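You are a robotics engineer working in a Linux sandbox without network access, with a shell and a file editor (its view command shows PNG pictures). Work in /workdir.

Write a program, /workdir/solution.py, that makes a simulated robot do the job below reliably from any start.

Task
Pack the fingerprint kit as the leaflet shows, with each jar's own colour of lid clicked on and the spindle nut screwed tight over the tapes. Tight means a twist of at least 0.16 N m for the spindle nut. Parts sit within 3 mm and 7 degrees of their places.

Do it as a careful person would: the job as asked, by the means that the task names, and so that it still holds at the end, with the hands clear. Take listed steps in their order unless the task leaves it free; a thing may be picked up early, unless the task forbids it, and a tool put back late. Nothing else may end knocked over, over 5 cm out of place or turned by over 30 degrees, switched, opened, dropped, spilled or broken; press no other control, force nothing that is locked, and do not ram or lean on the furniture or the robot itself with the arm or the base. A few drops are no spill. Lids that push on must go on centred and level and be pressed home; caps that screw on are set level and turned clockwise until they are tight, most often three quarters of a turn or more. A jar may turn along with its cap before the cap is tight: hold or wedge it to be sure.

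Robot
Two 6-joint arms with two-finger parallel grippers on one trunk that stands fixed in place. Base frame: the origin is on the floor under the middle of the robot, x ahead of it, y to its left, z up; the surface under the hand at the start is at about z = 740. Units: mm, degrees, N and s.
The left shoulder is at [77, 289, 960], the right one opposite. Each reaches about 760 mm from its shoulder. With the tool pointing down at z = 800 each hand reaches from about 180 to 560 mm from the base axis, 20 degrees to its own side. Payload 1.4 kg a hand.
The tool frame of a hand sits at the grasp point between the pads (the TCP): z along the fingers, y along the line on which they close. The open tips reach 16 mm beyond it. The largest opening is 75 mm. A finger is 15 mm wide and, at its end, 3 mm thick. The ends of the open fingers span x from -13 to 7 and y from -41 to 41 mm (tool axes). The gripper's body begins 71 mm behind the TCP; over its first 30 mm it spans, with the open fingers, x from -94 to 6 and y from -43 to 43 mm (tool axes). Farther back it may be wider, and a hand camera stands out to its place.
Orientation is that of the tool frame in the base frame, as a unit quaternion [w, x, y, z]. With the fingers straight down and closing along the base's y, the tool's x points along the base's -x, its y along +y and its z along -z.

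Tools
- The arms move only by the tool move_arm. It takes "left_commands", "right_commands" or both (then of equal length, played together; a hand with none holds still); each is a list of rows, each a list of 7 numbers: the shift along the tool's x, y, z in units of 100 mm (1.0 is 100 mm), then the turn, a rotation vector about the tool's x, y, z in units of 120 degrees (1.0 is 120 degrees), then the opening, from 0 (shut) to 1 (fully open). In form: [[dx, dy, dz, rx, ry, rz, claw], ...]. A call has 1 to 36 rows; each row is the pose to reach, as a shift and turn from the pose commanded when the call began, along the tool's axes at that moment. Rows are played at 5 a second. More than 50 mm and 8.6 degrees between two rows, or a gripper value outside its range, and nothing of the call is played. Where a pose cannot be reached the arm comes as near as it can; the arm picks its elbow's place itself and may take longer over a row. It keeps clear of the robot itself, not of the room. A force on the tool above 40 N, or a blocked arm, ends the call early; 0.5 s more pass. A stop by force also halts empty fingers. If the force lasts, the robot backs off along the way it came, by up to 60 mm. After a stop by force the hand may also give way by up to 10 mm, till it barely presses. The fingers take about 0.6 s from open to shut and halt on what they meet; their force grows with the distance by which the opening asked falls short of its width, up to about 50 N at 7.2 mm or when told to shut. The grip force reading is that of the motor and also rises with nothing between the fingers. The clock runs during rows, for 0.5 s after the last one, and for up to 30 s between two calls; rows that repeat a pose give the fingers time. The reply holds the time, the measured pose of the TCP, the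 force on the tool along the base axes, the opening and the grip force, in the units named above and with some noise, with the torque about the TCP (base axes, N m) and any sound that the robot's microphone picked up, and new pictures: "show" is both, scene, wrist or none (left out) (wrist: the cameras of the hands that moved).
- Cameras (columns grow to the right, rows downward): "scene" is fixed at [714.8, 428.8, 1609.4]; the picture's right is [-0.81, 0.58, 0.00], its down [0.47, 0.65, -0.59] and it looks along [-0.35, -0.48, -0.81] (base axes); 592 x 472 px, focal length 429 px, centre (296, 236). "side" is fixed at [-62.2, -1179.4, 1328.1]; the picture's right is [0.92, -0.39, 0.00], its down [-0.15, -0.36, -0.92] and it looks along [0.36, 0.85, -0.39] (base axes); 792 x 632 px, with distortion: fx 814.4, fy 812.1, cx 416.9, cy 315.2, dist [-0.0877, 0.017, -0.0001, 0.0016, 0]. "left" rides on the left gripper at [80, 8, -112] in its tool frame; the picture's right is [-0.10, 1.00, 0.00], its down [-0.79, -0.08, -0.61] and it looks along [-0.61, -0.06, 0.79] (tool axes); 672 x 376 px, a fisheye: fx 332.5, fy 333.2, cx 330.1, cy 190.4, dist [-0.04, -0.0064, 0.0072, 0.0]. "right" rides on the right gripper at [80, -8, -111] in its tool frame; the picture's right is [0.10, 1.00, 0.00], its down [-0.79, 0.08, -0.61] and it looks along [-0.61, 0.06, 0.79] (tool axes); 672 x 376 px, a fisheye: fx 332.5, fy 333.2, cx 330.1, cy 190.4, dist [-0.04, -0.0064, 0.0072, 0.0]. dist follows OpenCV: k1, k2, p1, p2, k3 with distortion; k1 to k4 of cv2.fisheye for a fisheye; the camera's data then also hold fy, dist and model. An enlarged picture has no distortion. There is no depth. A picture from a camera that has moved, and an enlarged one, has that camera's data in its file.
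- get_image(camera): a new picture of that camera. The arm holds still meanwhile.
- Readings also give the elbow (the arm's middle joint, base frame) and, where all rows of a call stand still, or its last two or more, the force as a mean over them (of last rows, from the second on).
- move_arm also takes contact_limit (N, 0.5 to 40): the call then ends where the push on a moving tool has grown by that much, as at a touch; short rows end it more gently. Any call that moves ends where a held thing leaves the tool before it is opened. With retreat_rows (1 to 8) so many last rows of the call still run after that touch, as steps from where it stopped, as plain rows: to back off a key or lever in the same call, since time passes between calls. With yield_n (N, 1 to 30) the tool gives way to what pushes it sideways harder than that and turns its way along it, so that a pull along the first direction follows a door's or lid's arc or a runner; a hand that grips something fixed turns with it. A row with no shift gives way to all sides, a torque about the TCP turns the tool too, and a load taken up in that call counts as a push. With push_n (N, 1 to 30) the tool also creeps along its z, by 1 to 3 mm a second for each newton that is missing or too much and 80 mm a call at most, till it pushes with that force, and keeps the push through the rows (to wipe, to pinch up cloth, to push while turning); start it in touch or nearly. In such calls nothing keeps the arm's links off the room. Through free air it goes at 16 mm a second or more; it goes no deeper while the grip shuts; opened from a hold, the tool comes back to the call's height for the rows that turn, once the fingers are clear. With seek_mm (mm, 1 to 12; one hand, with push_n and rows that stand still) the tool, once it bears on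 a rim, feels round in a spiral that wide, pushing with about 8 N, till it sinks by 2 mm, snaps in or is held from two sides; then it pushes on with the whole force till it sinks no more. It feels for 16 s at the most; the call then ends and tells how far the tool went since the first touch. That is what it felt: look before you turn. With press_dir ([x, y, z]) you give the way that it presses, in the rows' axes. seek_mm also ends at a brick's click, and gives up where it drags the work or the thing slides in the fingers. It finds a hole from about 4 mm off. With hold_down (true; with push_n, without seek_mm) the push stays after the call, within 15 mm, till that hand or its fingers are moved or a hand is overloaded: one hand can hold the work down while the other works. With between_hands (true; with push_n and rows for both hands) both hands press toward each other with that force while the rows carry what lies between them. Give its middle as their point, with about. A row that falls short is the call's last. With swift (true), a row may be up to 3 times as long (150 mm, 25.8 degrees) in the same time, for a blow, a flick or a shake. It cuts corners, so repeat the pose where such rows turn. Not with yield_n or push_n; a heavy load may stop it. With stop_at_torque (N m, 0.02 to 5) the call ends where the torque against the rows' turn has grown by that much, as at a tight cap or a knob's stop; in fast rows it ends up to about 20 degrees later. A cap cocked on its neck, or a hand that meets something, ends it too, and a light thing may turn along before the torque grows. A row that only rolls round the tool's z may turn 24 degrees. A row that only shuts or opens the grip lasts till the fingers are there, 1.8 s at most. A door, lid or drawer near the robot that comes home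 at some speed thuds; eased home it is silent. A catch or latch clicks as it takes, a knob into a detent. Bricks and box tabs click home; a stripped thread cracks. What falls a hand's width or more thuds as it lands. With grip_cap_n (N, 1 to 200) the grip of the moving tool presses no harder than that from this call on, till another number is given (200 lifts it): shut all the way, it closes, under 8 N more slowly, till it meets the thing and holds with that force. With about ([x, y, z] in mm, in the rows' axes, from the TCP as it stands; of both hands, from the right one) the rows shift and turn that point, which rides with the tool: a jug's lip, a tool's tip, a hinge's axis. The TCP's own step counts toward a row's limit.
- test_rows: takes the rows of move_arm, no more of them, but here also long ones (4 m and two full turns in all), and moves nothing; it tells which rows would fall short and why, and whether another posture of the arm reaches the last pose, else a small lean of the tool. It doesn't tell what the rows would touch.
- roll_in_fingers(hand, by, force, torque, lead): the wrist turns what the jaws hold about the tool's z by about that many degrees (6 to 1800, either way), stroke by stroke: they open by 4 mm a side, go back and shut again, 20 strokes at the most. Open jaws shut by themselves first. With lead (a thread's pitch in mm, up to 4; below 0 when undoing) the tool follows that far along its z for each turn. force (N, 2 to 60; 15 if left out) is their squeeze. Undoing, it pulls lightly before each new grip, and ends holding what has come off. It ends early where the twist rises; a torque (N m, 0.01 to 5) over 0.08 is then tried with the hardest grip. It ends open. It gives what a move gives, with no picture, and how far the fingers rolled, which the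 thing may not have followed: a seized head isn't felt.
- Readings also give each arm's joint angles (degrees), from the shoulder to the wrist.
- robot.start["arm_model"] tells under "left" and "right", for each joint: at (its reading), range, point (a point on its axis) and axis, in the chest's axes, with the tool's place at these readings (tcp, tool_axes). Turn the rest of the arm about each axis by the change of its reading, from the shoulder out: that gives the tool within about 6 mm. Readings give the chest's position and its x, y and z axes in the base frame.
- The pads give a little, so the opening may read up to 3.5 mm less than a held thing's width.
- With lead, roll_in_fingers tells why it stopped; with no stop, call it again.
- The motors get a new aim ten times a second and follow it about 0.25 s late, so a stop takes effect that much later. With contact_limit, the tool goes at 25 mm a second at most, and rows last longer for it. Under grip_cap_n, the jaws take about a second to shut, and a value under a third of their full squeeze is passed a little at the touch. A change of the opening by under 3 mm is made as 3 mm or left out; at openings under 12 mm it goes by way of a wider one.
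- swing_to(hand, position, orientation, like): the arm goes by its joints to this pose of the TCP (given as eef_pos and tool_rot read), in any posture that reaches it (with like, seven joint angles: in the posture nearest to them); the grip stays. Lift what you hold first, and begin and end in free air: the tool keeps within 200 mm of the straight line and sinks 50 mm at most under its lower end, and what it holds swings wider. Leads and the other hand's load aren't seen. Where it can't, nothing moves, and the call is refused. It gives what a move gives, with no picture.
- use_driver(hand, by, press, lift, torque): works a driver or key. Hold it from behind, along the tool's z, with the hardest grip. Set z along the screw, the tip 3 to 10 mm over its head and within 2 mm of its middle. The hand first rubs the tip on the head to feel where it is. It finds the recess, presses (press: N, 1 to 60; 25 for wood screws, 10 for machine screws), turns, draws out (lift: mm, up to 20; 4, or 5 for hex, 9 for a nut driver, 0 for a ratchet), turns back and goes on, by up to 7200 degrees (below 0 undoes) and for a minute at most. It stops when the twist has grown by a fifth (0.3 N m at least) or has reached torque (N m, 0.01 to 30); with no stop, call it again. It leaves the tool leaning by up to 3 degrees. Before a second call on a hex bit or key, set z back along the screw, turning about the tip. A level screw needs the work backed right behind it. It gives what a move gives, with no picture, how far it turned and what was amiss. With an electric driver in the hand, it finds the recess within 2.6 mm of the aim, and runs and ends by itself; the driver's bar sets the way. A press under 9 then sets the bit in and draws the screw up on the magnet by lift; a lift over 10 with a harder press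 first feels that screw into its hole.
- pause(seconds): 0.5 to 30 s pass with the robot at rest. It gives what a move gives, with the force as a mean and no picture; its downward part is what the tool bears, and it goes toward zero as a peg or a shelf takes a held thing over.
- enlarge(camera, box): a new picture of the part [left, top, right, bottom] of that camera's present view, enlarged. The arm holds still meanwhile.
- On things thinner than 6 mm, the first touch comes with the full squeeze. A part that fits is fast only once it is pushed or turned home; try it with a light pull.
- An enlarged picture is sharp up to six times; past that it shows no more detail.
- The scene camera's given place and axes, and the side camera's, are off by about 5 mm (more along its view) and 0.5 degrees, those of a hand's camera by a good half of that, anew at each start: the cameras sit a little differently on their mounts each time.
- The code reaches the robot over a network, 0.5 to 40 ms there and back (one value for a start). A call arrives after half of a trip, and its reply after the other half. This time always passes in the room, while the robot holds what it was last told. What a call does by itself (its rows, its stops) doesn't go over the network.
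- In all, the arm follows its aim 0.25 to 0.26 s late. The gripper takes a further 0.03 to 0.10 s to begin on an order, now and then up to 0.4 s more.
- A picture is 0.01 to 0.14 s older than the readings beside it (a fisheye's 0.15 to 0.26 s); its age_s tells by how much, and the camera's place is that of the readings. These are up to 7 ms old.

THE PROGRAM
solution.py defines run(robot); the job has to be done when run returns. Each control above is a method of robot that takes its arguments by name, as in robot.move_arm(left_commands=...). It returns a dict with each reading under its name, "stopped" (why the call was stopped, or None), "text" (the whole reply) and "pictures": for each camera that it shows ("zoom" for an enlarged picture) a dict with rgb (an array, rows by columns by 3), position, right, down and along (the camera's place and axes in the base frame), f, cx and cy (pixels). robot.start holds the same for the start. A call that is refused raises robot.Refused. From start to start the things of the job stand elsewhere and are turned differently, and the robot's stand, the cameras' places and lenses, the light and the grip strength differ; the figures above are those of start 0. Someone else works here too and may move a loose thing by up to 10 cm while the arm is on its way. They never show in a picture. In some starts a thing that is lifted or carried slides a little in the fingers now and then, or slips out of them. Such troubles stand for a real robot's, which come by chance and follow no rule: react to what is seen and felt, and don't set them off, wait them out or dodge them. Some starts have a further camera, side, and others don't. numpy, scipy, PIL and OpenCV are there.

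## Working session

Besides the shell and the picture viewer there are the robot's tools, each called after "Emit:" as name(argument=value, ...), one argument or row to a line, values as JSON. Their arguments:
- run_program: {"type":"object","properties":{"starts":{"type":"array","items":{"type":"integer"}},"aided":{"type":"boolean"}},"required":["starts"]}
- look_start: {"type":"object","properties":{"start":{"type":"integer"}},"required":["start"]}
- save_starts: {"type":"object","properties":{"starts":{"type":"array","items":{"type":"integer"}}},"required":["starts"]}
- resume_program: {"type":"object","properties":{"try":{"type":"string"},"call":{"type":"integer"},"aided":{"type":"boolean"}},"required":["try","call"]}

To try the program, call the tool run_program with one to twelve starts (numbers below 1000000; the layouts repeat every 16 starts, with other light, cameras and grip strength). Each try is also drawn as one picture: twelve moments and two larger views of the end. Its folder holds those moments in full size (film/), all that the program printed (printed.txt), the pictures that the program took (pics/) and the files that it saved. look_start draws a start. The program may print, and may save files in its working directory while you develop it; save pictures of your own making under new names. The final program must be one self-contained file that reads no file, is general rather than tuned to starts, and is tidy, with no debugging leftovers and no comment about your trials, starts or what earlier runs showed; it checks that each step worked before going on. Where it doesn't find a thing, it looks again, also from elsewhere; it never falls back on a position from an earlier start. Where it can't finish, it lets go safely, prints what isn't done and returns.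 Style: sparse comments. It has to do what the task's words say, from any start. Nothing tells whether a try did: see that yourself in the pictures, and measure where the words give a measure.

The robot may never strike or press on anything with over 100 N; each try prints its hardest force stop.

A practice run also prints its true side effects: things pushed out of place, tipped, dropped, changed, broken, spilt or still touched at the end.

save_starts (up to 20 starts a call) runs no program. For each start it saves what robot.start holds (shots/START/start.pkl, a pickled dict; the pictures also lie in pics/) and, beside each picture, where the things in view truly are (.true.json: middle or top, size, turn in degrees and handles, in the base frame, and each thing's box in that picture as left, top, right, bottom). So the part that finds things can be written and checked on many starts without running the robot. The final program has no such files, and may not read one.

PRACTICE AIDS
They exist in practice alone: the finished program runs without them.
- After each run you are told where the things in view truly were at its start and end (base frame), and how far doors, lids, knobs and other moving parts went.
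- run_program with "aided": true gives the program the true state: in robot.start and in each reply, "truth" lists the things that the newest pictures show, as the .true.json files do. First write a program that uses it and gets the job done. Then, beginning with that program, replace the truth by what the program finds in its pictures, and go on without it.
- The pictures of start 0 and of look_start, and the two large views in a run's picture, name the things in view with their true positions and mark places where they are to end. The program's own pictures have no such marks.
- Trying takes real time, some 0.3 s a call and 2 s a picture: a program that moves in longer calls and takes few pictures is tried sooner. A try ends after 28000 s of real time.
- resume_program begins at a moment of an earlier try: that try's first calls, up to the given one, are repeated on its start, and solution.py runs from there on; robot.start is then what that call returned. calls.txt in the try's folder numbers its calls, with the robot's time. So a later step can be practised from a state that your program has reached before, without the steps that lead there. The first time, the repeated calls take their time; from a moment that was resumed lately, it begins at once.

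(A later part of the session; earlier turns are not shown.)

```bash
cd /workdir; cat src/e_world.py
```

```text
from d_arm import *
#MAIN


# ---------------------------------------------------------------- the kit

Grip = namedtuple('Grip', 'width tips heading')  # height of the fingertips over the foot; heading None: any
Kind = namedtuple('Kind', 'shape patch foot entry squeeze grips')  # foot: its height at the start; entry: the way into its seat
DEPTH = 22
JARS = Kind(JAR, ((20.5, 20.5), 0, 44), 0, DEPTH, 25, [Grip(42, 25, None)])
LIDS = Kind(LID, ((22.4, 22.4), 0, 15), 0, 10, 50, [Grip(44.8, 2.5, None)])
CARDS = Kind(CARD, ((8, 28), 14, 66, False), 8, DEPTH, 14, [Grip(16, 42, 90), Grip(56, 44, 0)])
TAPES = Kind(TAPE, ((27, 27), 0, 24), 0, 50, 14, [Grip(54, 5, None)])
NUTS = Kind(NUT, ((18, 18), 0, 18), 0, 12, 20, [Grip(36, 4, None)])
TORCHES = Kind(TORCH, ((12.5, 12.5), 0, 84), 0, DEPTH, 20, [Grip(28.8, 64, None)])
LOUPES = Kind(LOUPE, ((19, 19), 0, 40), 0, DEPTH, 20, [Grip(35, 29, None)])
BRUSHES = Kind(BRUSH, ((6, 6), 20, 82), 6, DEPTH, 10, [Grip(24, 112, None)])
WANDS = Kind(WAND, ((8, 8), 82, 102), 6, DEPTH, 20, [Grip(15.8, 80, None)])
KIT = [  # in the leaflet's order: name, kind, colour, place of the foot on the caddy, what it rests on
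    ('black jar', JARS, BLACK, (-125, -40, -DEPTH), None),
    ('white jar', JARS, WHITE, (-60, -40, -DEPTH), None),
    ('red jar', JARS, RED, (5, -40, -DEPTH), None),
    ('black lid', LIDS, BLACK, (-125, -40, 36 - DEPTH), 'black jar'),
    ('white lid', LIDS, WHITE, (-60, -40, 36 - DEPTH), 'white jar'),
    ('red lid', LIDS, RED, (5, -40, 36 - DEPTH), 'red jar'),
    ('white cards', CARDS, WHITE, (66, -40, -DEPTH), None),
    ('black cards', CARDS, BLACK, (104, -40, -DEPTH), None),
    ('ink box', CARDS, BLUE, (142, -40, -DEPTH), None),
    ('lower tape', TAPES, YELLOW, (125, 40, 0), None),
    ('upper tape', TAPES._replace(entry=26), YELLOW, (125, 40, 24), 'lower tape'),
    ('spindle nut', NUTS, BLACK, (125, 40, 50), 'upper tape'),
    ('torch', TORCHES, PURPLE, (-5, 42, -DEPTH), None),
    ('loupe', LOUPES, BRASS, (53, 42, -DEPTH), None),
    ('outer brush', BRUSHES, ORANGE, (-140, 42, -DEPTH), None),
    ('inner brush', BRUSHES, ORANGE, (-98, 42, -DEPTH), None),
    ('wand', WANDS, BLACK, (-56, 42, -DEPTH), None)]


class Thing:
    def __init__(self, belief, name, shape, patch=None):
        self.belief, self.name, self.shape, self.patch = belief, name, shape, patch
        self.block = belief.add(np.ones(6))
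        self.base = self.pivot = self.parent = None

    def put(self, T, sigma, parent=None):
        """The uncertainty is in the parent's axes, about the thing's foot or, in a hand, about the TCP."""
        local = T if parent is None else inverse(parent.pose) @ T
        self.pivot = pose() if isinstance(parent, Arm) else pose(local[:3, 3])
        self.base, self.parent = inverse(self.pivot) @ local, parent
        self.belief.fade(self.block, 0, sigma)

    def local(self, x):
        return self.pivot @ from_twist(x[..., self.block]) @ self.base

    def locate(self, x):
        return self.local(x) if self.parent is None else self.parent.locate(x) @ self.local(x)

    @property
    def pose(self):
        return self.locate(self.belief.mean)

    @property
    def known(self):
        return self.base is not None


class Part(Thing):
    def __init__(self, belief, name, kind, colour, seat, support):
        super().__init__(belief, name, kind.shape, Patch(colour, *kind.patch))
        self.kind, self.seat, self.support = kind, pose(seat), support
        self.is_round, self.done = kind.grips[0].heading is None, False
        self.origin = self.last = None

    def lose(self):
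        self.last, self.base = self.pose[:3, 3], None

    def stand(self, T, spread):
        lean = 1.0 if self.kind.foot else 0.05
        self.put(T, [spread, spread, 0.1 + lean / 3, lean, lean, 0.01 if self.is_round else spread])


class FixedCamera:
    def __init__(self, belief, name, picture):
        self.name, self.picture = name, picture
        self.block = belief.add([7, 7, 7, 0.5, 0.5, 0.5])

    def camera(self, x, picture):
        place = picture.nominal[:3, 3]
        return pose(place) @ from_twist(x[..., self.block]) @ pose(-place) @ picture.nominal


class World:
    """What is known of the things on the table, kept up to date from the cameras."""

    def __init__(self, robot):
        self.robot, self.belief = robot, Belief()
        self.arms = [Arm(robot, self.belief, name) for name in SIDES]
        pictures = robot.start['pictures']
        self.cameras = [FixedCamera(self.belief, name, Picture(pictures[name])) for name in ('scene', 'side') if name in pictures]
        self.caddy = Thing(self.belief, 'caddy', CADDY, Patch(GREEN, (170, 80), TABLE - DECK, 0, False))
        self.leaflet = Thing(self.belief, 'leaflet', LEAFLET, Patch(GREEN, (1, 73), 11, 80, False))
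        self.racks = [Thing(self.belief, 'brush rack', BRUSH_RACK), Thing(self.belief, 'card rack', CARD_RACK)]
        self.parts = {row[0]: Part(self.belief, *row) for row in KIT}

    def things(self, *left_out):
        things = [self.caddy, *self.parts.values(), *self.racks, self.leaflet]
        return [thing for thing in things if thing.known and thing not in left_out]

    def robot_solids(self, source):
        return [(pose(), FURNITURE.solids[1:])] + [group for arm in self.arms for group in arm.solids(whole=arm is not source)]

    def view(self, source, picture):
        return View(picture, source.camera(self.belief.mean, picture), Solids(self.robot_solids(source)))

    def fit(self, source, picture, thing, blinds):
        relative = lambda x: inverse(source.camera(x, picture)) @ thing.locate(x)
        to_camera = inverse(source.camera(self.belief.mean, picture))
        groups = blinds + [(other.pose, other.shape.cores) for other in self.things(thing)]
        fit = Fit(picture, thing.shape, *self.belief.predict(relative), Solids([(to_camera @ T, rows) for T, rows in groups]))
        share, count = (0.55, 60) if thing is self.caddy else (0.36, 20)
        agrees = fit.share > share + 0.03 * fit.surprise and fit.surprise < 9
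        fit.good, fit.amiss = agrees and fit.count >= count, not agrees and fit.size >= count
        log('     ', source.name, thing.name, 'ok' if fit.good else 'NO', 'share', fit.share, 'n', fit.count, 'of', fit.size, 'sur', fit.surprise, to_twist(inverse(fit.guess) @ fit.pose)) if fit.count else 0  #DBG
        return fit, relative

    def observe(self, source, picture, things, doubts={}):
        """Fits each thing to the picture and learns from it; one in doubt may have shifted, if it then fits better."""
        blinds, fits = self.robot_solids(source), {}
        for thing in things:
            fit, relative = self.fit(source, picture, thing, blinds)
            for block, sigma in doubts.get(thing, ()):
                if fit.share < 0.8 or fit.surprise > 4:
                    cov = self.belief.cov.copy()
                    self.belief.loosen(block, sigma)
                    other, _ = self.fit(source, picture, thing, blinds)
                    if other.good and other.share - 0.04 * other.surprise > fit.share - 0.04 * fit.surprise + 0.05:
                        fit = other
                    else:
                        self.belief.cov = cov
            if fit.good:
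                self.belief.update(relative, fit.pose, fit.information, fit.pull)
            fits[thing] = fit
            if fit.good and isinstance(source, Arm): pickle.dump(dict(arm=source.name, q=source.q, play=source.play, load=source.load and source.load.name, thing=thing.name, held=thing.parent is source, pose=fit.pose, info=fit.information, pull=fit.pull, nominal=picture.nominal, t=float(source.clock), share=fit.share, count=fit.count, shot=getattr(self, 'shots', 0) + 1), open('fits.pkl', 'ab'))  #DBG
            self.draw(picture, fit)  #DBG
        self.save(source, picture)  #DBG
        return fits

    def draw(self, picture, fit):  #DBG
        if not hasattr(picture, 'drawn'): picture.drawn = cv2.resize((255 * (picture.rgb[:, :, ::-1] / 255) ** 0.7).astype(np.uint8), None, fx=1.5, fy=1.5, interpolation=cv2.INTER_CUBIC)  #DBG
        if fit.count:  #DBG
            for (u, v), hit in zip(picture.project(apply(fit.pose, fit.rows[:, 0])) * 1.5 + 0.25, fit.hits): cv2.circle(picture.drawn, (int(u * 4), int(v * 4)), 3, ((0, 255, 0) if fit.good else (255, 255, 0)) if hit else (0, 0, 255), -1, cv2.LINE_AA, 2)  #DBG
    def dump(self, *args):  #DBG
        robots = [self.robot] + [a.robot for a in self.arms]; self.robot = self.arms[0].robot = self.arms[1].robot = None  #DBG
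        def state(o): return {k: v for k, v in vars(o).items() if isinstance(v, (np.ndarray, float, bool, int, type(None)))}  #DBG
        things = [self.caddy, *self.parts.values(), *self.racks, self.leaflet]  #DBG
        name = lambda o: o and o.name  #DBG
        pickle.dump(dict(args=args, belief=state(self.belief), world=state(self), arms=[(state(a), name(a.load)) for a in self.arms], things=[(state(t), name(t.parent)) for t in things]), open('d%03d.pkl' % self.shots, 'wb'))  #DBG
        self.robot, self.arms[0].robot, self.arms[1].robot = robots  #DBG
    def restore(self, file):  #DBG
        d = pickle.load(open(file, 'rb')); things = [self.caddy, *self.parts.values(), *self.racks, self.leaflet]; by = {o.name: o for o in things + self.arms}  #DBG
        vars(self.belief).update(d['belief']); vars(self).update({k: v for k, v in d['world'].items() if k != 'robot'})  #DBG
        for a, (st, load) in zip(self.arms, d['arms']): st.pop('robot', 0); vars(a).update(st); a.load = by.get(load)  #DBG
        for t, (st, parent) in zip(things, d['things']): vars(t).update(st); t.parent = by.get(parent)  #DBG
        return d['args']  #DBG
    def save(self, source, picture):  #DBG
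        self.shots = getattr(self, 'shots', 0) + 1  #DBG
        log('   shot', self.shots, 't', max(float(a.clock) for a in self.arms))  #DBG
        if hasattr(picture, 'drawn'): cv2.imwrite('s%03d.jpg' % self.shots, picture.drawn, [cv2.IMWRITE_JPEG_QUALITY, 85])  #DBG

    def near(self, point, radius):
        things = sorted(self.things(self.caddy, self.leaflet), key=lambda thing: norm(thing.pose[:2, 3] - point[:2]))
        return [self.caddy] * self.caddy.known + [thing for thing in things if norm(thing.pose[:2, 3] - point[:2]) < radius]

    def snap(self, source):
        return Picture(self.robot.get_image(camera=source.name)['pictures'][source.name])

    def zoom(self, source, point, size):
        """An enlarged picture, so many mm wide, around a point; None if the camera doesn't show it."""
        place = source.camera(self.belief.mean, source.picture)
        local = apply(inverse(place), point[None])
        centre = source.picture.project(local)[0]
        if local[0, 2] < 20 or not source.picture.holds(centre):
            return None
        half = np.minimum(max(size * source.picture.focal[0] / norm(local), source.picture.size[0] / 6), source.picture.size) / 2
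        centre = np.clip(centre, half, source.picture.size - half)
        box = [int(value) for value in (*(centre - half), *(centre + half))]
        return Picture(self.robot.enlarge(camera=source.name, box=box)['pictures']['zoom'])

    def look(self, arm, part, doubts):
        """What the hand's camera shows near the tool."""
        arm.picture = self.snap(arm)
        doubts = {part: [(part.block, sigma) for sigma in doubts], self.caddy: [(arm.wander, 5 * WANDER)]}
        return self.observe(arm, arm.picture, self.near(arm.pose[:3, 3], 130), doubts)

    def shows(self, arm, part):
        """Whether the hand's last picture has the part's colour at its place."""
        score = part.patch.match([self.view(arm, arm.picture)], part.pose[None])[0]
        log('  colour', score)  #DBG
        return score > 0.12

    def watch(self, point, size):
        """What the fixed cameras show near a point."""
        shots = [(camera, self.zoom(camera, point, size)) for camera in self.cameras]
        return [self.observe(camera, picture, self.near(point, size * 0.6)) for camera, picture in shots if picture]

    def check_mount(self, arm, picture):
        relative = lambda x: inverse(arm.camera(x, picture)) @ arm.locate(x)
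        fit = Fit(picture, finger_shape(arm.width), *self.belief.predict(relative), Solids([]))
        if fit.share > 0.6: pickle.dump(dict(arm=arm.name, q=arm.q, play=arm.play, thing='fingers', pose=fit.pose, info=fit.information, pull=fit.pull, nominal=picture.nominal, t=float(arm.clock)), open('fits.pkl', 'ab'))  #DBG
        if fit.share > 0.6:
            self.belief.update(relative, fit.pose, 0.3 * fit.information, 0.3 * fit.pull)
```

```bash
cd /workdir; cat src/g_plan.py src/f_survey.py
```

```text
from f_survey import *
#MAIN


# ---------------------------------------------------------------- planning

PITCHES = np.arange(-30, 61, 5.0)
PAD = np.array([-0.5, 0, 11])
SPARE = 12
Plan = namedtuple('Plan', 'cost arm grip grasp site')


def grasps(grip):
    """Tool poses in a part's frame, by pitch and heading."""
    headings = np.arange(0, 360, 12.0) if grip.heading is None else grip.heading + np.array([0.0, 180])
    turns = tool_pose(np.zeros(3), headings, PITCHES[:, None]) @ pose(-PAD)
    tips = moved(turns, np.insert(FINGER[:2], 1, 0, axis=1))
    return raised(turns, grip.tips - (tips[..., 2] - tips[..., 3]).min(-1))


def hover_height(part, grip):
    return part.shape.spheres[:, 2].max() - grip.tips + 30


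def heading_of(T):
    return np.degrees(np.arctan2(-T[0, 1], T[1, 1]))


def arc(side, start, end):
    """Tool poses that swing about the shoulder and keep what is held upright."""
    ends, leans = [], []
    for T in (start, end):
        x, y, _ = T[:3, 3] - shoulder(side)
        swing = np.degrees(np.arctan2(y, x))
        ends.append([swing, np.hypot(x, y), T[2, 3], swing + wrap(heading_of(T) - swing)])
        leans.append(spin(Z, -heading_of(T)) @ pose(turn=T[:3, :3]))
    share = np.linspace(0, 1, 16)
    swing, radius, height, heading = np.linspace(*ends, len(share)).T
    position = shoulder(side) * [1, 1, 0] + np.c_[radius * np.cos(np.radians(swing)), radius * np.sin(np.radians(swing)), height]
    return pose(position) @ spin(Z, heading) @ leans[0] @ from_twist(np.outer(share, to_twist(inverse(leans[0]) @ leans[1])))


class Planner(Surveyor):
    def obstacles(self, arm, *left_out):
        other = next(other for other in self.arms if other is not arm)
        hand = moved(forward(other.side, PARKED), hand_spheres(other.side, OPEN))
        low, high = hand[:, :3].min(0) - 20, hand[:, :3].max(0) + 20
        groups = [(pose(), FURNITURE.solids), (pose(), Shape().solid((low + high) / 2, (high - low) / 2).solids)]
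        return groups + [(thing.pose, thing.shape.solids) for thing in self.things(*left_out)]

    def gaps(self, arm, poses, spheres, obstacles):
        """How far the spheres that ride on the tool, and those of the limbs, are from the obstacles."""
        spheres = np.concatenate([moved(poses, spheres), limb_spheres(arm.side, backward(arm.side, poses))], -2)
        return obstacles.distance(spheres[..., :3], 80) - spheres[..., 3], norm(spheres[..., :3] - poses[..., None, :3, 3], axis=-1)

    def rate(self, arm, poses, opening, lift, groups):
        """The cost of lowering the hand to each of these poses; infinite where it can't be done."""
        flat = poses.reshape(-1, 4, 4)
        q, above, cost = arm.solve(flat), arm.solve(raised(flat, lift)), np.full(len(flat), np.inf)
        usable = (slack(q) > 2) & (slack(above) > 0)
        q, elbow, stack = q[usable], np.minimum(q, above)[usable, 2], raised(flat[usable][:, None], np.linspace(0, lift, 4))
        if usable.any():
            gaps, far = self.gaps(arm, stack, hand_spheres(arm.side, opening), Solids(groups))
            room = (gaps / (1.5 + 0.04 * far)).min(1)
            strain = (np.maximum(60 - elbow, 0) / 14) ** 2 + (np.maximum(10 - slack(q), 0) / 4) ** 2 + ((q[:, 4] - 90) / 25) ** 2
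            strain += (q[:, 5] / 120) ** 2 + (lean_of(flat[usable] @ DOWN) / 30) ** 2
            cost[usable] = np.where(room.min(1) > 0.4, strain + 3 * np.maximum(2.5 - room.min(1), 0) ** 2 + np.maximum(2.5 - room, 0).mean(1) * 10, np.inf)
        return cost.reshape(poses.shape[:-2])

    def rate_grasps(self, part, T, lift):
        """For each arm and grip, the costs of taking or leaving the part at this pose, by pitch and heading."""
        costs = {}
        for arm in self.arms:
            for grip in part.kind.grips:
                palm = moved(grasps(grip), HAND)
                fits = (Solids([(pose(), part.shape.solids)]).distance(palm[..., :3]) - palm[..., 3]).min(-1) > 3
                cost = self.rate(arm, T @ grasps(grip), grip.width + SPARE, max(lift, hover_height(part, grip)), self.obstacles(arm, part))
                costs[arm, grip] = np.where(fits, cost, np.inf)
        return costs

    def plan(self, part):
        """The best way to take a part to its seat, or else to a free site from which it can be taken there."""
        def join(first, second, extra=0, site=None):
            totals = {key: first[key] + second[key].min(1, keepdims=True) + extra for key in first}
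            arm, grip = key = min(totals, key=lambda key: totals[key].min())
            return Plan(totals[key].min(), arm, grip, grasps(grip).reshape(-1, 4, 4)[totals[key].argmin()], site)

        source = self.rate_grasps(part, part.pose, 0)
        seat = self.rate_grasps(part, self.caddy.pose @ part.seat, part.kind.entry + 25)
        best = join(source, seat)
        log('direct', best.cost)  #DBG
        if best.cost > 20 and part.kind not in (BRUSHES, WANDS):
            for site in self.free_sites(part):
                relay = self.rate_grasps(part, site, 0)
                best = min(best, join(source, relay, join(relay, seat).cost + 8, site), key=lambda plan: plan.cost)
        if not np.isfinite(best.cost):
            raise Failure('no grip reaches it')
        log('plan', part.name, best.cost, best.arm.name, best.grip, 'pitch', np.degrees(np.arcsin(-best.grasp[2, 0])), 'heading', heading_of(part.pose @ best.grasp), 'site', None if best.site is None else best.site[:2, 3], 'q', best.arm.solve(part.pose @ best.grasp))  #DBG
        return best

    def plan_strokes(self, nut):
        """The grasp from which the hand turns the nut farthest with ease, and that angle."""
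        options = []
        for (arm, grip), costs in self.rate_grasps(nut, nut.pose, 0).items():
            for count in range(1, 17):
                costs = np.maximum(costs, np.roll(costs, 1, axis=1))
                grasp = grasps(grip).reshape(-1, 4, 4)[costs.argmin()]
                options.append((Plan(costs.min() + 200 / count, arm, grip, grasp, None), 12.0 * count))
        plan, sweep = min(options, key=lambda option: option[0].cost)
        log('strokes', plan.cost, plan.arm.name, 'pitch', np.degrees(np.arcsin(-plan.grasp[2, 0])), 'heading', heading_of(nut.pose @ plan.grasp), sweep)  #DBG
        if not np.isfinite(plan.cost):
            raise Failure('no grip can turn it')
        return plan, sweep

    def free_sites(self, part):
        solids = Solids([(pose(), FURNITURE.solids[1:])] + [(thing.pose, thing.shape.solids) for thing in self.things(part)])
        room = solids.distance(self.tabletop + 20 * Z, 100)
        reach = np.max([norm(self.tabletop[:, :2] - shoulder(side)[:2], axis=1) for side in (1, -1)], 0)
        merit, sites = np.where(room > 50, room - np.maximum(reach, 450) / 3, -np.inf), []
        while len(sites) < 8 and np.isfinite(merit).any():
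            sites.append(self.tabletop[merit.argmax()])
            merit[norm(self.tabletop - sites[-1], axis=1) < 70] = -np.inf
        return pose(np.reshape(sites, (-1, 3)))

    def travel(self, arm, goal, opening=None):
        """Takes the tool up, across and down to a pose, clear of everything."""
        arm.sync()
        start, load = arm.pose, arm.load
        spheres = hand_spheres(arm.side, max(arm.width, opening or 0))
        if load:
            spheres = np.vstack([spheres, moved(load.local(self.belief.mean), load.shape.spheres)])
        obstacles, best = Solids(self.obstacles(arm, load)), (-np.inf, None)
        lowest = min(start[2, 3], goal[2, 3])
        for height, radius in grid(np.arange(lowest, 1120, 25), (800, 540, 440, 360)):
            tops = []
            for T in (start, goal):
                out = (T[:3, 3] - shoulder(arm.side)) * [1, 1, 0]
                tops.append(pose(max(height - T[2, 3], 0) * Z - unit(out) * max(norm(out) - radius, 0)) @ T)
            legs = [arc(arm.side, a, b) for a, b in zip([start, *tops], [*tops, goal])]
            paths = [arm.solve(leg[1:]) for leg in legs]
            if slack(np.vstack(paths)).min() > min(0, slack(arm.q)) - 1:
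                gaps = self.gaps(arm, np.array(legs), spheres, obstacles)[0].min(-1)
                wanted = np.minimum(20, np.array([gaps[0, 0], gaps[2, -1]]) - 2)
                shortfall = min(gaps[0].min() - wanted[0], gaps[1].min() - 20, gaps[2].min() - wanted[1])
                if shortfall > best[0]:
                    best = shortfall, [path for path, leg in zip(paths, legs) if norm(leg[0] - leg[-1]) > 0.01]
                if shortfall >= 0:
                    break
        log('  travel', arm.name, goal[:3, 3], 'via', height, radius, 'short', best[0])  #DBG
        if best[0] < -2: self.dump(arm.name, goal, opening)  #DBG
        if best[0] < -12:
            raise Failure('the way there is blocked')
        if arm.follow(*best[1], opening=opening, hold=2, speed=0.8 if load else 1)['stopped']:
            raise Failure('the arm was stopped on its way')

    def park(self, arm):
        arm.sync()
        if self.leaflet.known and arm.pose[2, 3] < 925:
            self.travel(arm, arm.locate(self.belief.mean, PARKED))
        super().park(arm)
from e_world import *
#MAIN


# ---------------------------------------------------------------- the survey

LOOKOUTS = [((250, 330, 965), 0, 0), ((290, 130, 965), -20, 0), ((330, 30, 940), -45, 30), ((370, 90, 935), -110, -15),
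            ((430, 170, 945), 60, 0), ((480, 320, 945), 0, 8), ((420, 450, 945), -75, 0), ((280, 480, 965), 10, 0)]
WHOLE = (WORK_LOW, WORK_HIGH)


def around(point, radius):
    return np.maximum(point[:2] - radius, WORK_LOW), np.minimum(point[:2] + radius, WORK_HIGH)


class Surveyor(World):
    surveys = 0

    def park(self, arm):
        arm.sync()
        if abs(arm.q - PARKED).max() > 5:
            arm.follow([PARKED], hold=1)

    def tour(self, arm):
        for position, heading, pitch in LOOKOUTS:
            q = arm.solve(tool_pose(np.multiply(position, [1, arm.side, 1]), heading * arm.side + (0, 20, -20)[self.surveys % 3], pitch))
            if np.isfinite(q).all():
                arm.follow([np.clip(q, JOINT_LOW, JOINT_HIGH)], hold=2, opening=OPEN)
                yield self.snap(arm)
        self.park(arm)

    def fixed_shots(self):
        shots = [(camera, self.snap(camera)) for camera in self.cameras]
        shots += [(camera, self.zoom(camera, np.array([450, 280 * side, 760]), 700)) for camera in self.cameras for side in (1, -1)]
        return [(camera, picture) for camera, picture in shots if picture]

    def find_caddy(self, shots):
        views = [self.view(*shot) for shot in shots]
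        guesses = self.caddy.patch.search(views, pose(DECK * Z), range(0, 180, 12), *WHOLE, Solids([]))
        best, sigma = (0, None), [14, 14, 0.2, 0.01, 0.01, 5]
        before = self.caddy.pose if self.caddy.known else None
        for T in [T @ spin(Z, flip) for _, T in guesses for flip in (0, 180)]:
            for source, picture in shots:
                self.caddy.put(T, sigma)
                fit, relative = self.fit(source, picture, self.caddy, self.robot_solids(source))
                if fit.good and fit.count * fit.share ** 2 > best[0]:
                    best = fit.count * fit.share ** 2, T, source, picture
        self.caddy.base = None
        if best[0] > 120:
            self.caddy.put(best[1], sigma)
            self.observe(*best[2:], [self.caddy])
        elif before is not None:
            self.caddy.put(before, [3, 3, 0.2, 0.01, 0.01, 1])
        log('caddy', best[0], self.caddy.known and self.caddy.pose[:3, 3], before is not None and before[:3, 3])  #DBG
        return best[0] > 120

    def check_caddy(self, shots):
        doubts = {self.caddy: [(self.caddy.block, [6, 6, 0, 0, 0, 3])]}
        fits = (self.observe(*shot, [self.caddy], doubts)[self.caddy] for shot in shots)
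        return self.caddy.known and any(fit.good and fit.share > 0.75 for fit in fits) or self.find_caddy(shots)

    def survey(self):
        """Looks the table over with all cameras, which also calibrates them, and finds what isn't known yet."""
        for arm in self.arms:
            self.park(arm)
        shots = self.fixed_shots()
        found = self.check_caddy(shots)
        for arm in self.arms:
            found = found or any(self.check_caddy([(arm, picture)]) for picture in self.tour(arm))
            self.park(arm)
        if not found:
            raise Failure('the caddy is not to be seen')
        views = []
        for source, picture in shots:
            self.observe(source, picture, [self.caddy])
            views.append(self.view(source, picture))
        for arm in self.arms:
            for picture in self.tour(arm):
                self.check_mount(arm, picture)
                self.observe(arm, picture, self.things(self.leaflet))
                views.append(self.view(arm, picture))
        self.surveys += 1
        self.find_all(views, shots)
        for source, picture in shots:
            self.observe(source, picture, self.things())

    def taken(self):
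        groups = [(thing.pose, thing.shape.solids) for thing in self.things(*self.racks)]
        if self.leaflet.known:
            groups.append((self.leaflet.pose, Shape().solid((150, 101, 100), (165, 225, 200)).solids))
        return Solids(groups)

    def find_all(self, views, shots):
        if not self.leaflet.known:
            rest = pose((TABLE + 3) * Z) @ spin(Y, 30)
            score, T = self.leaflet.patch.search(views, rest, range(-30, 31, 10), (500, -400), (900, 250), self.taken())[0]
            log('leaflet', score, T[:3, 3], yaw_of(T))  #DBG
            self.leaflet.put(T, [6, 6, 1, 0.3, 1, 5])
            for source, picture in shots:
                self.observe(source, picture, [self.leaflet])
            log('leaflet', self.leaflet.pose[:3, 3], yaw_of(self.leaflet.pose))  #DBG
        for view in views:
            view.cover(Solids([(self.leaflet.pose, LEAFLET.solids[:1] + [0, 0, 0, 3, 8, 5, 0])]))
        spots = grid(range(220, 700, 30), range(-450, 451, 30), [TABLE])
        names, weights = np.moveaxis([view.colours(spots[:, None] + 45 * circle(8)) for view in views], 1, 0)
        self.tabletop = spots[((weights * (names <= GLARE)).sum(0) > 0.5 * weights.sum(0)).all(1)]
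        for part in self.parts.values():
            if part.known and not part.done and part.patch.match(views, part.pose[None])[0] < 0.15:
                log('lost', part.name, part.patch.match(views, part.pose[None]))  #DBG
                part.lose()
        for part in self.parts.values():
            if not part.known and part.last is not None:
                self.find(views, [part], around(part.last, 140), 0.3)
        missing = [part for part in self.parts.values() if not part.known]
        self.find(views, [part for part in missing if part.kind is not WANDS and (part.kind is not CARDS or part.patch.colour == BLUE)])
        for rack, kinds in zip(self.racks, ((BRUSHES, WANDS), (CARDS,))):
            members = [part for part in self.parts.values() if part.kind in kinds and not part.done]
            feet = [part.pose[:3, 3] for part in members if part.known]
            self.find(views, [part for part in members if not part.known], around(np.mean(feet, 0), 130) if feet else WHOLE)
            feet = np.array([part.pose[:2, 3] for part in members if part.known])
            if not rack.known and len(feet) == 3:
                along = np.linalg.svd(feet - feet.mean(0))[2][0]
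                rack.put(pose([*feet.mean(0), TABLE]) @ spin(Z, np.degrees(np.arctan2(*along[::-1]))), [3, 3, 0.1, 0.05, 0.05, 3])

    def find(self, views, parts, region=WHOLE, least=0.22):
        """Gives the best matches to their parts first, so that things of one colour aren't mixed up."""
        taken = self.taken()
        found = {part: part.patch.search(views, pose((TABLE + part.kind.foot) * Z), [0] if part.is_round else range(0, 180, 20), *region, taken)
                 for part in parts}
        ranking = sorted(((score, part, T) for part in parts for score, T in found[part]), key=lambda item: -item[0])
        for score, part, T in ranking:
            apart = all(norm(T[:2, 3] - other.pose[:2, 3]) > 30 for other in self.parts.values() if other.known)
            if score > least and apart and not part.known:
                part.stand(T, 3)
                log('found', part.name, score, T[:2, 3], yaw_of(T))  #DBG
```

```bash
cd /workdir; cat src/c1_track.py src/c2_detect.py
```

```text
from b_shapes import *
#MAIN


# ---------------------------------------------------------------- fitting shapes to pictures

STEP = 1e-3
NUDGES = from_twist(np.vstack([np.zeros(6), STEP * np.eye(6)]))


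def image_edges(picture, T, rows):
    """Pixels of the edge points and their normals, which point to the darker side where that is known."""
    points = rows[:, 0]
    pixels, ahead, aside = picture.project(apply(T, np.stack([points, points + 0.1 * rows[:, 1], points + 0.1 * rows[:, 2]])))
    normals = unit(ahead - pixels)[:, ::-1] * [-1, 1]
    return pixels, np.where(((aside - pixels) * normals).sum(1, keepdims=True) < 0, -normals, normals)


def pixel_rates(picture, T, points):
    pixels = picture.project(apply(T @ NUDGES, points))
    return np.moveaxis(pixels[1:] - pixels[0], 0, -1) / STEP


def contrast(before, after, darkens):
    step = before - after
    size = np.where(darkens, np.maximum(step.mean(-1), 0), norm(step, axis=-1) / 1.7)
    return size, ((before + after).mean(-1) / 2 + 0.03) ** -0.6


def find_edges(picture, pixels, normals, darkens, reach):
    """Offsets along the normals to the likeliest edges, and how strong those are."""
    offsets = np.arange(-np.ceil(reach) - 1.5, np.ceil(reach) + 1.6, 0.5)
    line = pixels[:, None] + normals[:, None] * offsets[:, None]
    aside = 1.5 * (normals[:, None, ::-1] * [-1, 1])
    values = sample(picture.linear, np.stack([line - aside, line, line + aside])).mean(0)
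    size, gain = contrast(values[:, :-4], values[:, 4:], darkens[:, None])
    offsets = offsets[3:-3]
    peak = (size[:, 1:-1] >= size[:, 2:]) & (size[:, 1:-1] > size[:, :-2])
    strength = np.where(peak, (size * gain)[:, 1:-1], 0)
    j = (np.sqrt(strength) * np.exp(-(offsets / reach) ** 2)).argmax(1)
    i = np.arange(len(j))
    a, b, c = size[i, j], size[i, j + 1], size[i, j + 2]
    return offsets[j] + np.clip(0.25 * (a - c) / np.minimum(a - 2 * b + c, -1e-9), -0.5, 0.5), strength[i, j]


def best_shift(picture, pixels, normals, darkens, spread):
    """The shift in the picture, within the given covariance, that lays most edge points on edges."""
    reach = np.minimum(3.5 * np.sqrt(np.diag(spread)), 200) + 1
    step = max(1.0, np.sqrt(reach.prod()) / 14)
    shift, score = np.zeros(2), 0
    image = picture.linear if step < 2.5 else cv2.GaussianBlur(picture.linear, (0, 0), step / 2.5)
    for step, reach, image in ((step, reach, image), (max(1.0, step / 3), np.full(2, step), picture.linear)):
        shifts = shift + grid(*[step * np.arange(-n, n + 1) for n in (reach / step).astype(int)])
        spots = pixels + shifts[:, None]
        size, gain = contrast(*sample(image, np.stack([spots - step * normals, spots + step * normals])), darkens)
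        scores = (np.minimum(size * gain, 0.35) / 0.35 * picture.holds(spots)).mean(1)
        scores -= 0.006 * (shifts @ np.linalg.inv(spread + np.eye(2)) * shifts).sum(1)
        shift, score = shifts[scores.argmax()], scores.max()
    return shift, score


class Fit:
    """The pose of a shape in a picture, starting from a guess with a known covariance in the shape's frame."""

    FAINT = 0.05

    def __init__(self, picture, shape, guess, spread, others):
        self.picture, self.shape, self.guess, self.others = picture, shape, guess, others
        self.spread = spread + 1e-8 * np.eye(6)
        self.pose, self.count, self.share, self.surprise = guess, 0, 0.0, 0.0
        rows = self.visible(guess)
        self.size = len(rows)
        if len(rows) >= 12:
            self.refine(self.search(rows[::len(rows) // 120 + 1]))

    def visible(self, T):
        rows = self.shape.outline(inverse(T)[:3, 3])
        points = apply(T, rows[:, 0])
        keep = self.picture.holds(self.picture.project(points)) & (points[:, 2] > 20)
        return rows[keep][~self.others.hide(np.zeros(3), points[keep], 1.5)]

    def search(self, rows):
        rates = pixel_rates(self.picture, self.guess, rows[:, 0])
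        mean_rate = rates.mean(0)
        shift_spread = mean_rate @ self.spread @ mean_rate.T
        gain = self.spread @ mean_rate.T @ np.linalg.inv(shift_spread + 0.01 * np.eye(2))
        rest = self.spread - gain @ mean_rate @ self.spread
        warp = np.sqrt(np.einsum('nai,ij,naj', rates, rest, rates) / len(rows))
        draws = np.random.default_rng(0).multivariate_normal(np.zeros(6), rest, int(min(40, warp ** 2 / 2)) + 1, check_valid='ignore')
        draws[0] = 0
        found = []
        for draw in draws:
            edges = image_edges(self.picture, self.guess @ from_twist(draw), rows)
            shift, score = best_shift(self.picture, *edges, rows[:, 2].any(1), shift_spread)
            found.append((score, draw, edges[0] + shift))
        _, state, target = max(found, key=lambda item: item[0])
        for _ in range(2):
            state = state + gain @ (target - image_edges(self.picture, self.guess @ from_twist(state), rows)[0]).mean(0)
        self.reach = np.clip(2 + 1.5 * warp, 3, 12)
        return state

    def refine(self, state):
        prior = np.linalg.inv(self.spread)
        for reach in np.geomspace(self.reach, 2, 3 + int(self.reach / 3)):
            T = self.guess @ from_twist(state)
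            rows = self.visible(T)
            if len(rows) < 12:
                return
            pixels, normals = image_edges(self.picture, T, rows)
            offsets, strength = find_edges(self.picture, pixels, normals, rows[:, 2].any(1), reach)
            rates = np.einsum('na,nai->ni', normals, pixel_rates(self.picture, T, rows[:, 0]))
            noise = np.hypot(0.25, 0.1 * norm(rates[:, :3], axis=1))
            trust = np.clip(strength / self.FAINT - 0.7, 0, 1) * min(1, 40 / len(rows)) / noise ** 2
            step = np.zeros(6)
            for scale in (reach / 2, reach / 3, reach / 4, reach / 4):
                weights = trust / (1 + ((offsets - rates @ step) / np.maximum(scale, 1.3 * noise)) ** 2) ** 1.5
                self.information = rates.T @ (weights[:, None] * rates)
                step = np.linalg.solve(self.information + prior, rates.T @ (weights * offsets) - prior @ state)
            state = to_twist(from_twist(state) @ from_twist(step))
        misses = offsets - rates @ step
        self.pose, self.pull = self.guess @ from_twist(state), rates.T @ (weights * misses)
        self.rows, self.hits = rows, (abs(misses) < 2.5 * noise) & (strength > self.FAINT)
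        self.count, self.share = self.hits.sum(), self.hits.mean()
        self.surprise = np.sqrt(state @ prior @ state)


class Belief:
    """One Gaussian over the errors of the arms and cameras and the poses of all things."""

    def __init__(self):
        self.mean, self.cov = np.zeros(0), np.zeros((0, 0))

    def add(self, sigma):
        block = slice(len(self.mean), len(self.mean) + len(sigma))
        self.mean, self.cov = np.pad(self.mean, (0, len(sigma))), np.pad(self.cov, (0, len(sigma)))
        self.fade(block, 0, sigma)
        return block

    def fade(self, block, keep, sigma):
        keep = np.broadcast_to(keep, len(sigma))
        self.mean[block] *= keep
        self.cov[block] *= keep[:, None]
        self.cov[:, block] *= keep
        self.cov[block, block] += np.diag((1 - keep ** 2) * np.square(sigma))

    def loosen(self, block, sigma):
        self.cov[block, block] += np.diag(np.square(sigma))

    def linearise(self, function, origin=None):
        poses = function(self.mean + np.vstack([0 * self.mean, STEP * np.eye(len(self.mean))]))
        twists = to_twist(inverse(poses[0] if origin is None else origin) @ poses)
        return poses[0], twists[0], (twists[1:] - twists[0]).T / STEP

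    def predict(self, function):
        T, _, rates = self.linearise(function)
        return T, rates @ self.cov @ rates.T

    def update(self, function, seen, information, pull=np.zeros(6)):
        start = self.mean
        for _ in range(5):
            _, miss, rates = self.linearise(function, seen)
            gain = self.cov @ rates.T @ np.linalg.inv(np.eye(6) + information @ rates @ self.cov @ rates.T)
            before, self.mean = self.mean, start + gain @ (pull - information @ (miss + rates @ (start - self.mean)))
            if abs(rates @ (self.mean - before)).max() < 0.5:
                break
        self.cov = self.cov - gain @ information @ rates @ self.cov
        self.cov = (self.cov + self.cov.T) / 2
from c1_track import *
#MAIN


# ---------------------------------------------------------------- finding things by colour

WOOD, GLARE, GREEN, BLACK, WHITE, RED, ORANGE, BLUE, PURPLE, YELLOW, BRASS, HIDDEN = range(12)
COLOURS = np.array([  # warmth, magenta and brightness against the table's, then their spreads
    (0.02, -0.02, -0.05, 0.11, 0.05, 0.45), (-0.16, 0.01, 0.45, 0.07, 0.04, 0.3), (-0.35, -0.115, 0.3, 0.08, 0.035, 0.35),
    (-0.36, 0.02, -0.7, 0.1, 0.06, 0.5), (-0.34, -0.01, 0.7, 0.08, 0.035, 0.35), (0.5, 0.7, -0.4, 0.25, 0.2, 0.55),
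    (0.56, 0.08, -0.45, 0.17, 0.09, 0.45), (-0.85, 0.04, -0.15, 0.15, 0.07, 0.4), (-0.4, 0.8, -0.9, 0.2, 0.28, 0.4),
    (0.04, -0.22, 0.6, 0.09, 0.05, 0.22), (0.35, -0.33, -0.15, 0.25, 0.1, 0.5)], np.float32)
OPPONENTS = np.array([(0.707, 0, -0.707), (0.707, -1.414, 0.707), (0.333, 0.333, 0.333)], np.float32).T
WORK_LOW, WORK_HIGH = np.array([150, -620]), np.array([800, 600])


class View:
    """A picture taken from a known place, as a map of colour names."""

    def __init__(self, picture, place, robot_solids):
        self.picture, self.eye, self.to_camera = picture, place[:3, 3], inverse(place)
        shades = np.log(cv2.GaussianBlur(picture.rgb.astype(np.float32), (0, 0), 0.8) + 6) @ OPPONENTS
        shades -= self.table_shade(shades)
        cost = [(((shades - mean) / spread) ** 2).sum(-1) + 2 * np.log(spread.prod()) for mean, spread in COLOURS.reshape(-1, 2, 3)]
        self.names = np.pad(np.argmin(cost, 0).astype(np.uint8)[1:-1, 1:-1], 1, constant_values=HIDDEN)
        self.cover(robot_solids)

    def cover(self, solids):
        for T, half in zip(solids.frames, solids.half):
            corners = apply(self.to_camera @ T, grid(*[(-1, 0, 1)] * 3) * (half + 2))
            if corners[:, 2].max() > 20:
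                hull = cv2.convexHull(self.picture.project(corners[corners[:, 2] > 0]).round().astype(np.int32))
                cv2.fillConvexPoly(self.names, hull, HIDDEN)

    def table_shade(self, shades):
        pixels = self.picture.project(apply(self.to_camera, grid(range(200, 800, 6), range(-500, 550, 6), [TABLE])))
        found = sample(shades, np.vstack([pixels[self.picture.holds(pixels)], self.picture.centre]))
        shade = np.array([0.4, -0.02, 0])
        for _ in range(4):
            weights = np.exp(-(((found - shade)[:, :2] / [0.1, 0.06]) ** 2).sum(1)) + 1e-9
            shade = weights @ found / weights.sum()
        return shade.astype(np.float32)

    def colours(self, points):
        local = apply(self.to_camera, points)
        u, v = np.moveaxis(np.clip(self.picture.project(local).round(), 0, self.picture.size - 1).astype(int), -1, 0)
        names = np.where(local[..., 2] > 20, self.names[v, u], HIDDEN)
        return names, (names != HIDDEN) * np.minimum(1, self.picture.focal[0] / norm(local, axis=-1)) ** 2


class Patch:
    """The part of a thing that has one colour, as an upright box or cylinder."""

    def __init__(self, colour, half, bottom, top, is_round=True):
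        self.colour, self.centre, self.half = colour, (bottom + top) / 2 * Z, np.array([*half, (top - bottom) / 2])
        self.body = Solids([(pose(), Shape().solid(self.centre, self.half, is_round).solids)])
        self.step = np.clip(np.median(self.half) / 3, 4, 16)
        lattice = np.outer(np.arange(100), 1.22074 ** -np.arange(1, 4)) % 1
        self.points = self.centre + (2 * lattice - 1) * (self.half + 2.5 * self.step)

    def match(self, views, poses):
        """How much more of the patch's outline has its colour than of what lies around it."""
        points, sums = apply(poses, self.points), np.zeros((2, 2, len(poses)))
        for view in views:
            names, weights = view.colours(points)
            if weights.any():
                eyes = np.repeat(apply(inverse(poses), view.eye[None]), len(self.points), 1)
                inside = self.body.hide(eyes.reshape(-1, 3), (3 * self.points - 2 * eyes).reshape(-1, 3)).reshape(names.shape)
                weights = weights * np.array([inside, ~inside])
                sums += [(weights * (names == self.colour)).sum(-1), weights.sum(-1)]
        return sums[0, 0] / (sums[1, 0] + 6) - (sums[0, 1] + 6) / (sums[1, 1] + 12)

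    def spots(self, views, height, low, high, taken):
        xs, ys = np.arange(low[0], high[0], self.step), np.arange(low[1], high[1], self.step)
        spots, total, weight = grid(xs, ys, [height]), 0, 0.1
        for names, weights in (view.colours(spots) for view in views):
            total, weight = total + weights * (names == self.colour), weight + weights
        share = (total / weight).reshape(len(xs), len(ys))
        peaks = cv2.blur(share, (3, 3)) - cv2.blur(share, (int(4 * self.half.max() / self.step) | 1,) * 2)
        order = np.argsort(-np.where(taken.distance(spots, 5) > 3, peaks.ravel(), -1))
        return spots[order[:250]]

    def search(self, views, rest, yaws, low, high, taken):
        """The likeliest poses, each the resting pose turned and shifted on the level, with their scores."""
        centre = apply(rest, self.centre[None])[0]
        spots = self.spots(views, centre[2], low, high, taken)[::1 + len(yaws) // 4]
        place = lambda rows: pose(rows[:, :3]) @ spin(Z, rows[:, 3]) @ pose(-centre) @ rest
        rows = np.array([(*spot, yaw) for spot in spots for yaw in yaws])
        scores, found = self.match(views, place(rows)), []
        while len(rows) and len(found) < 4:
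            best = rows[scores.argmax()]
            apart = norm(rows[:, :2] - best[:2], axis=1) > 6 * self.step
            rows, scores = rows[apart], scores[apart]
            moves = grid(*[(-self.step, 0, self.step)] * 2, [0], (-6, 0, 6) if len(yaws) > 1 else [0])
            for scale in (1, 1, 0.5, 0.25):
                near = self.match(views, place(best + scale * moves))
                best = best + scale * moves[near.argmax()]
            found.append((near.max(), place(best[None])[0]))
        return sorted(found, key=lambda item: -item[0])
```

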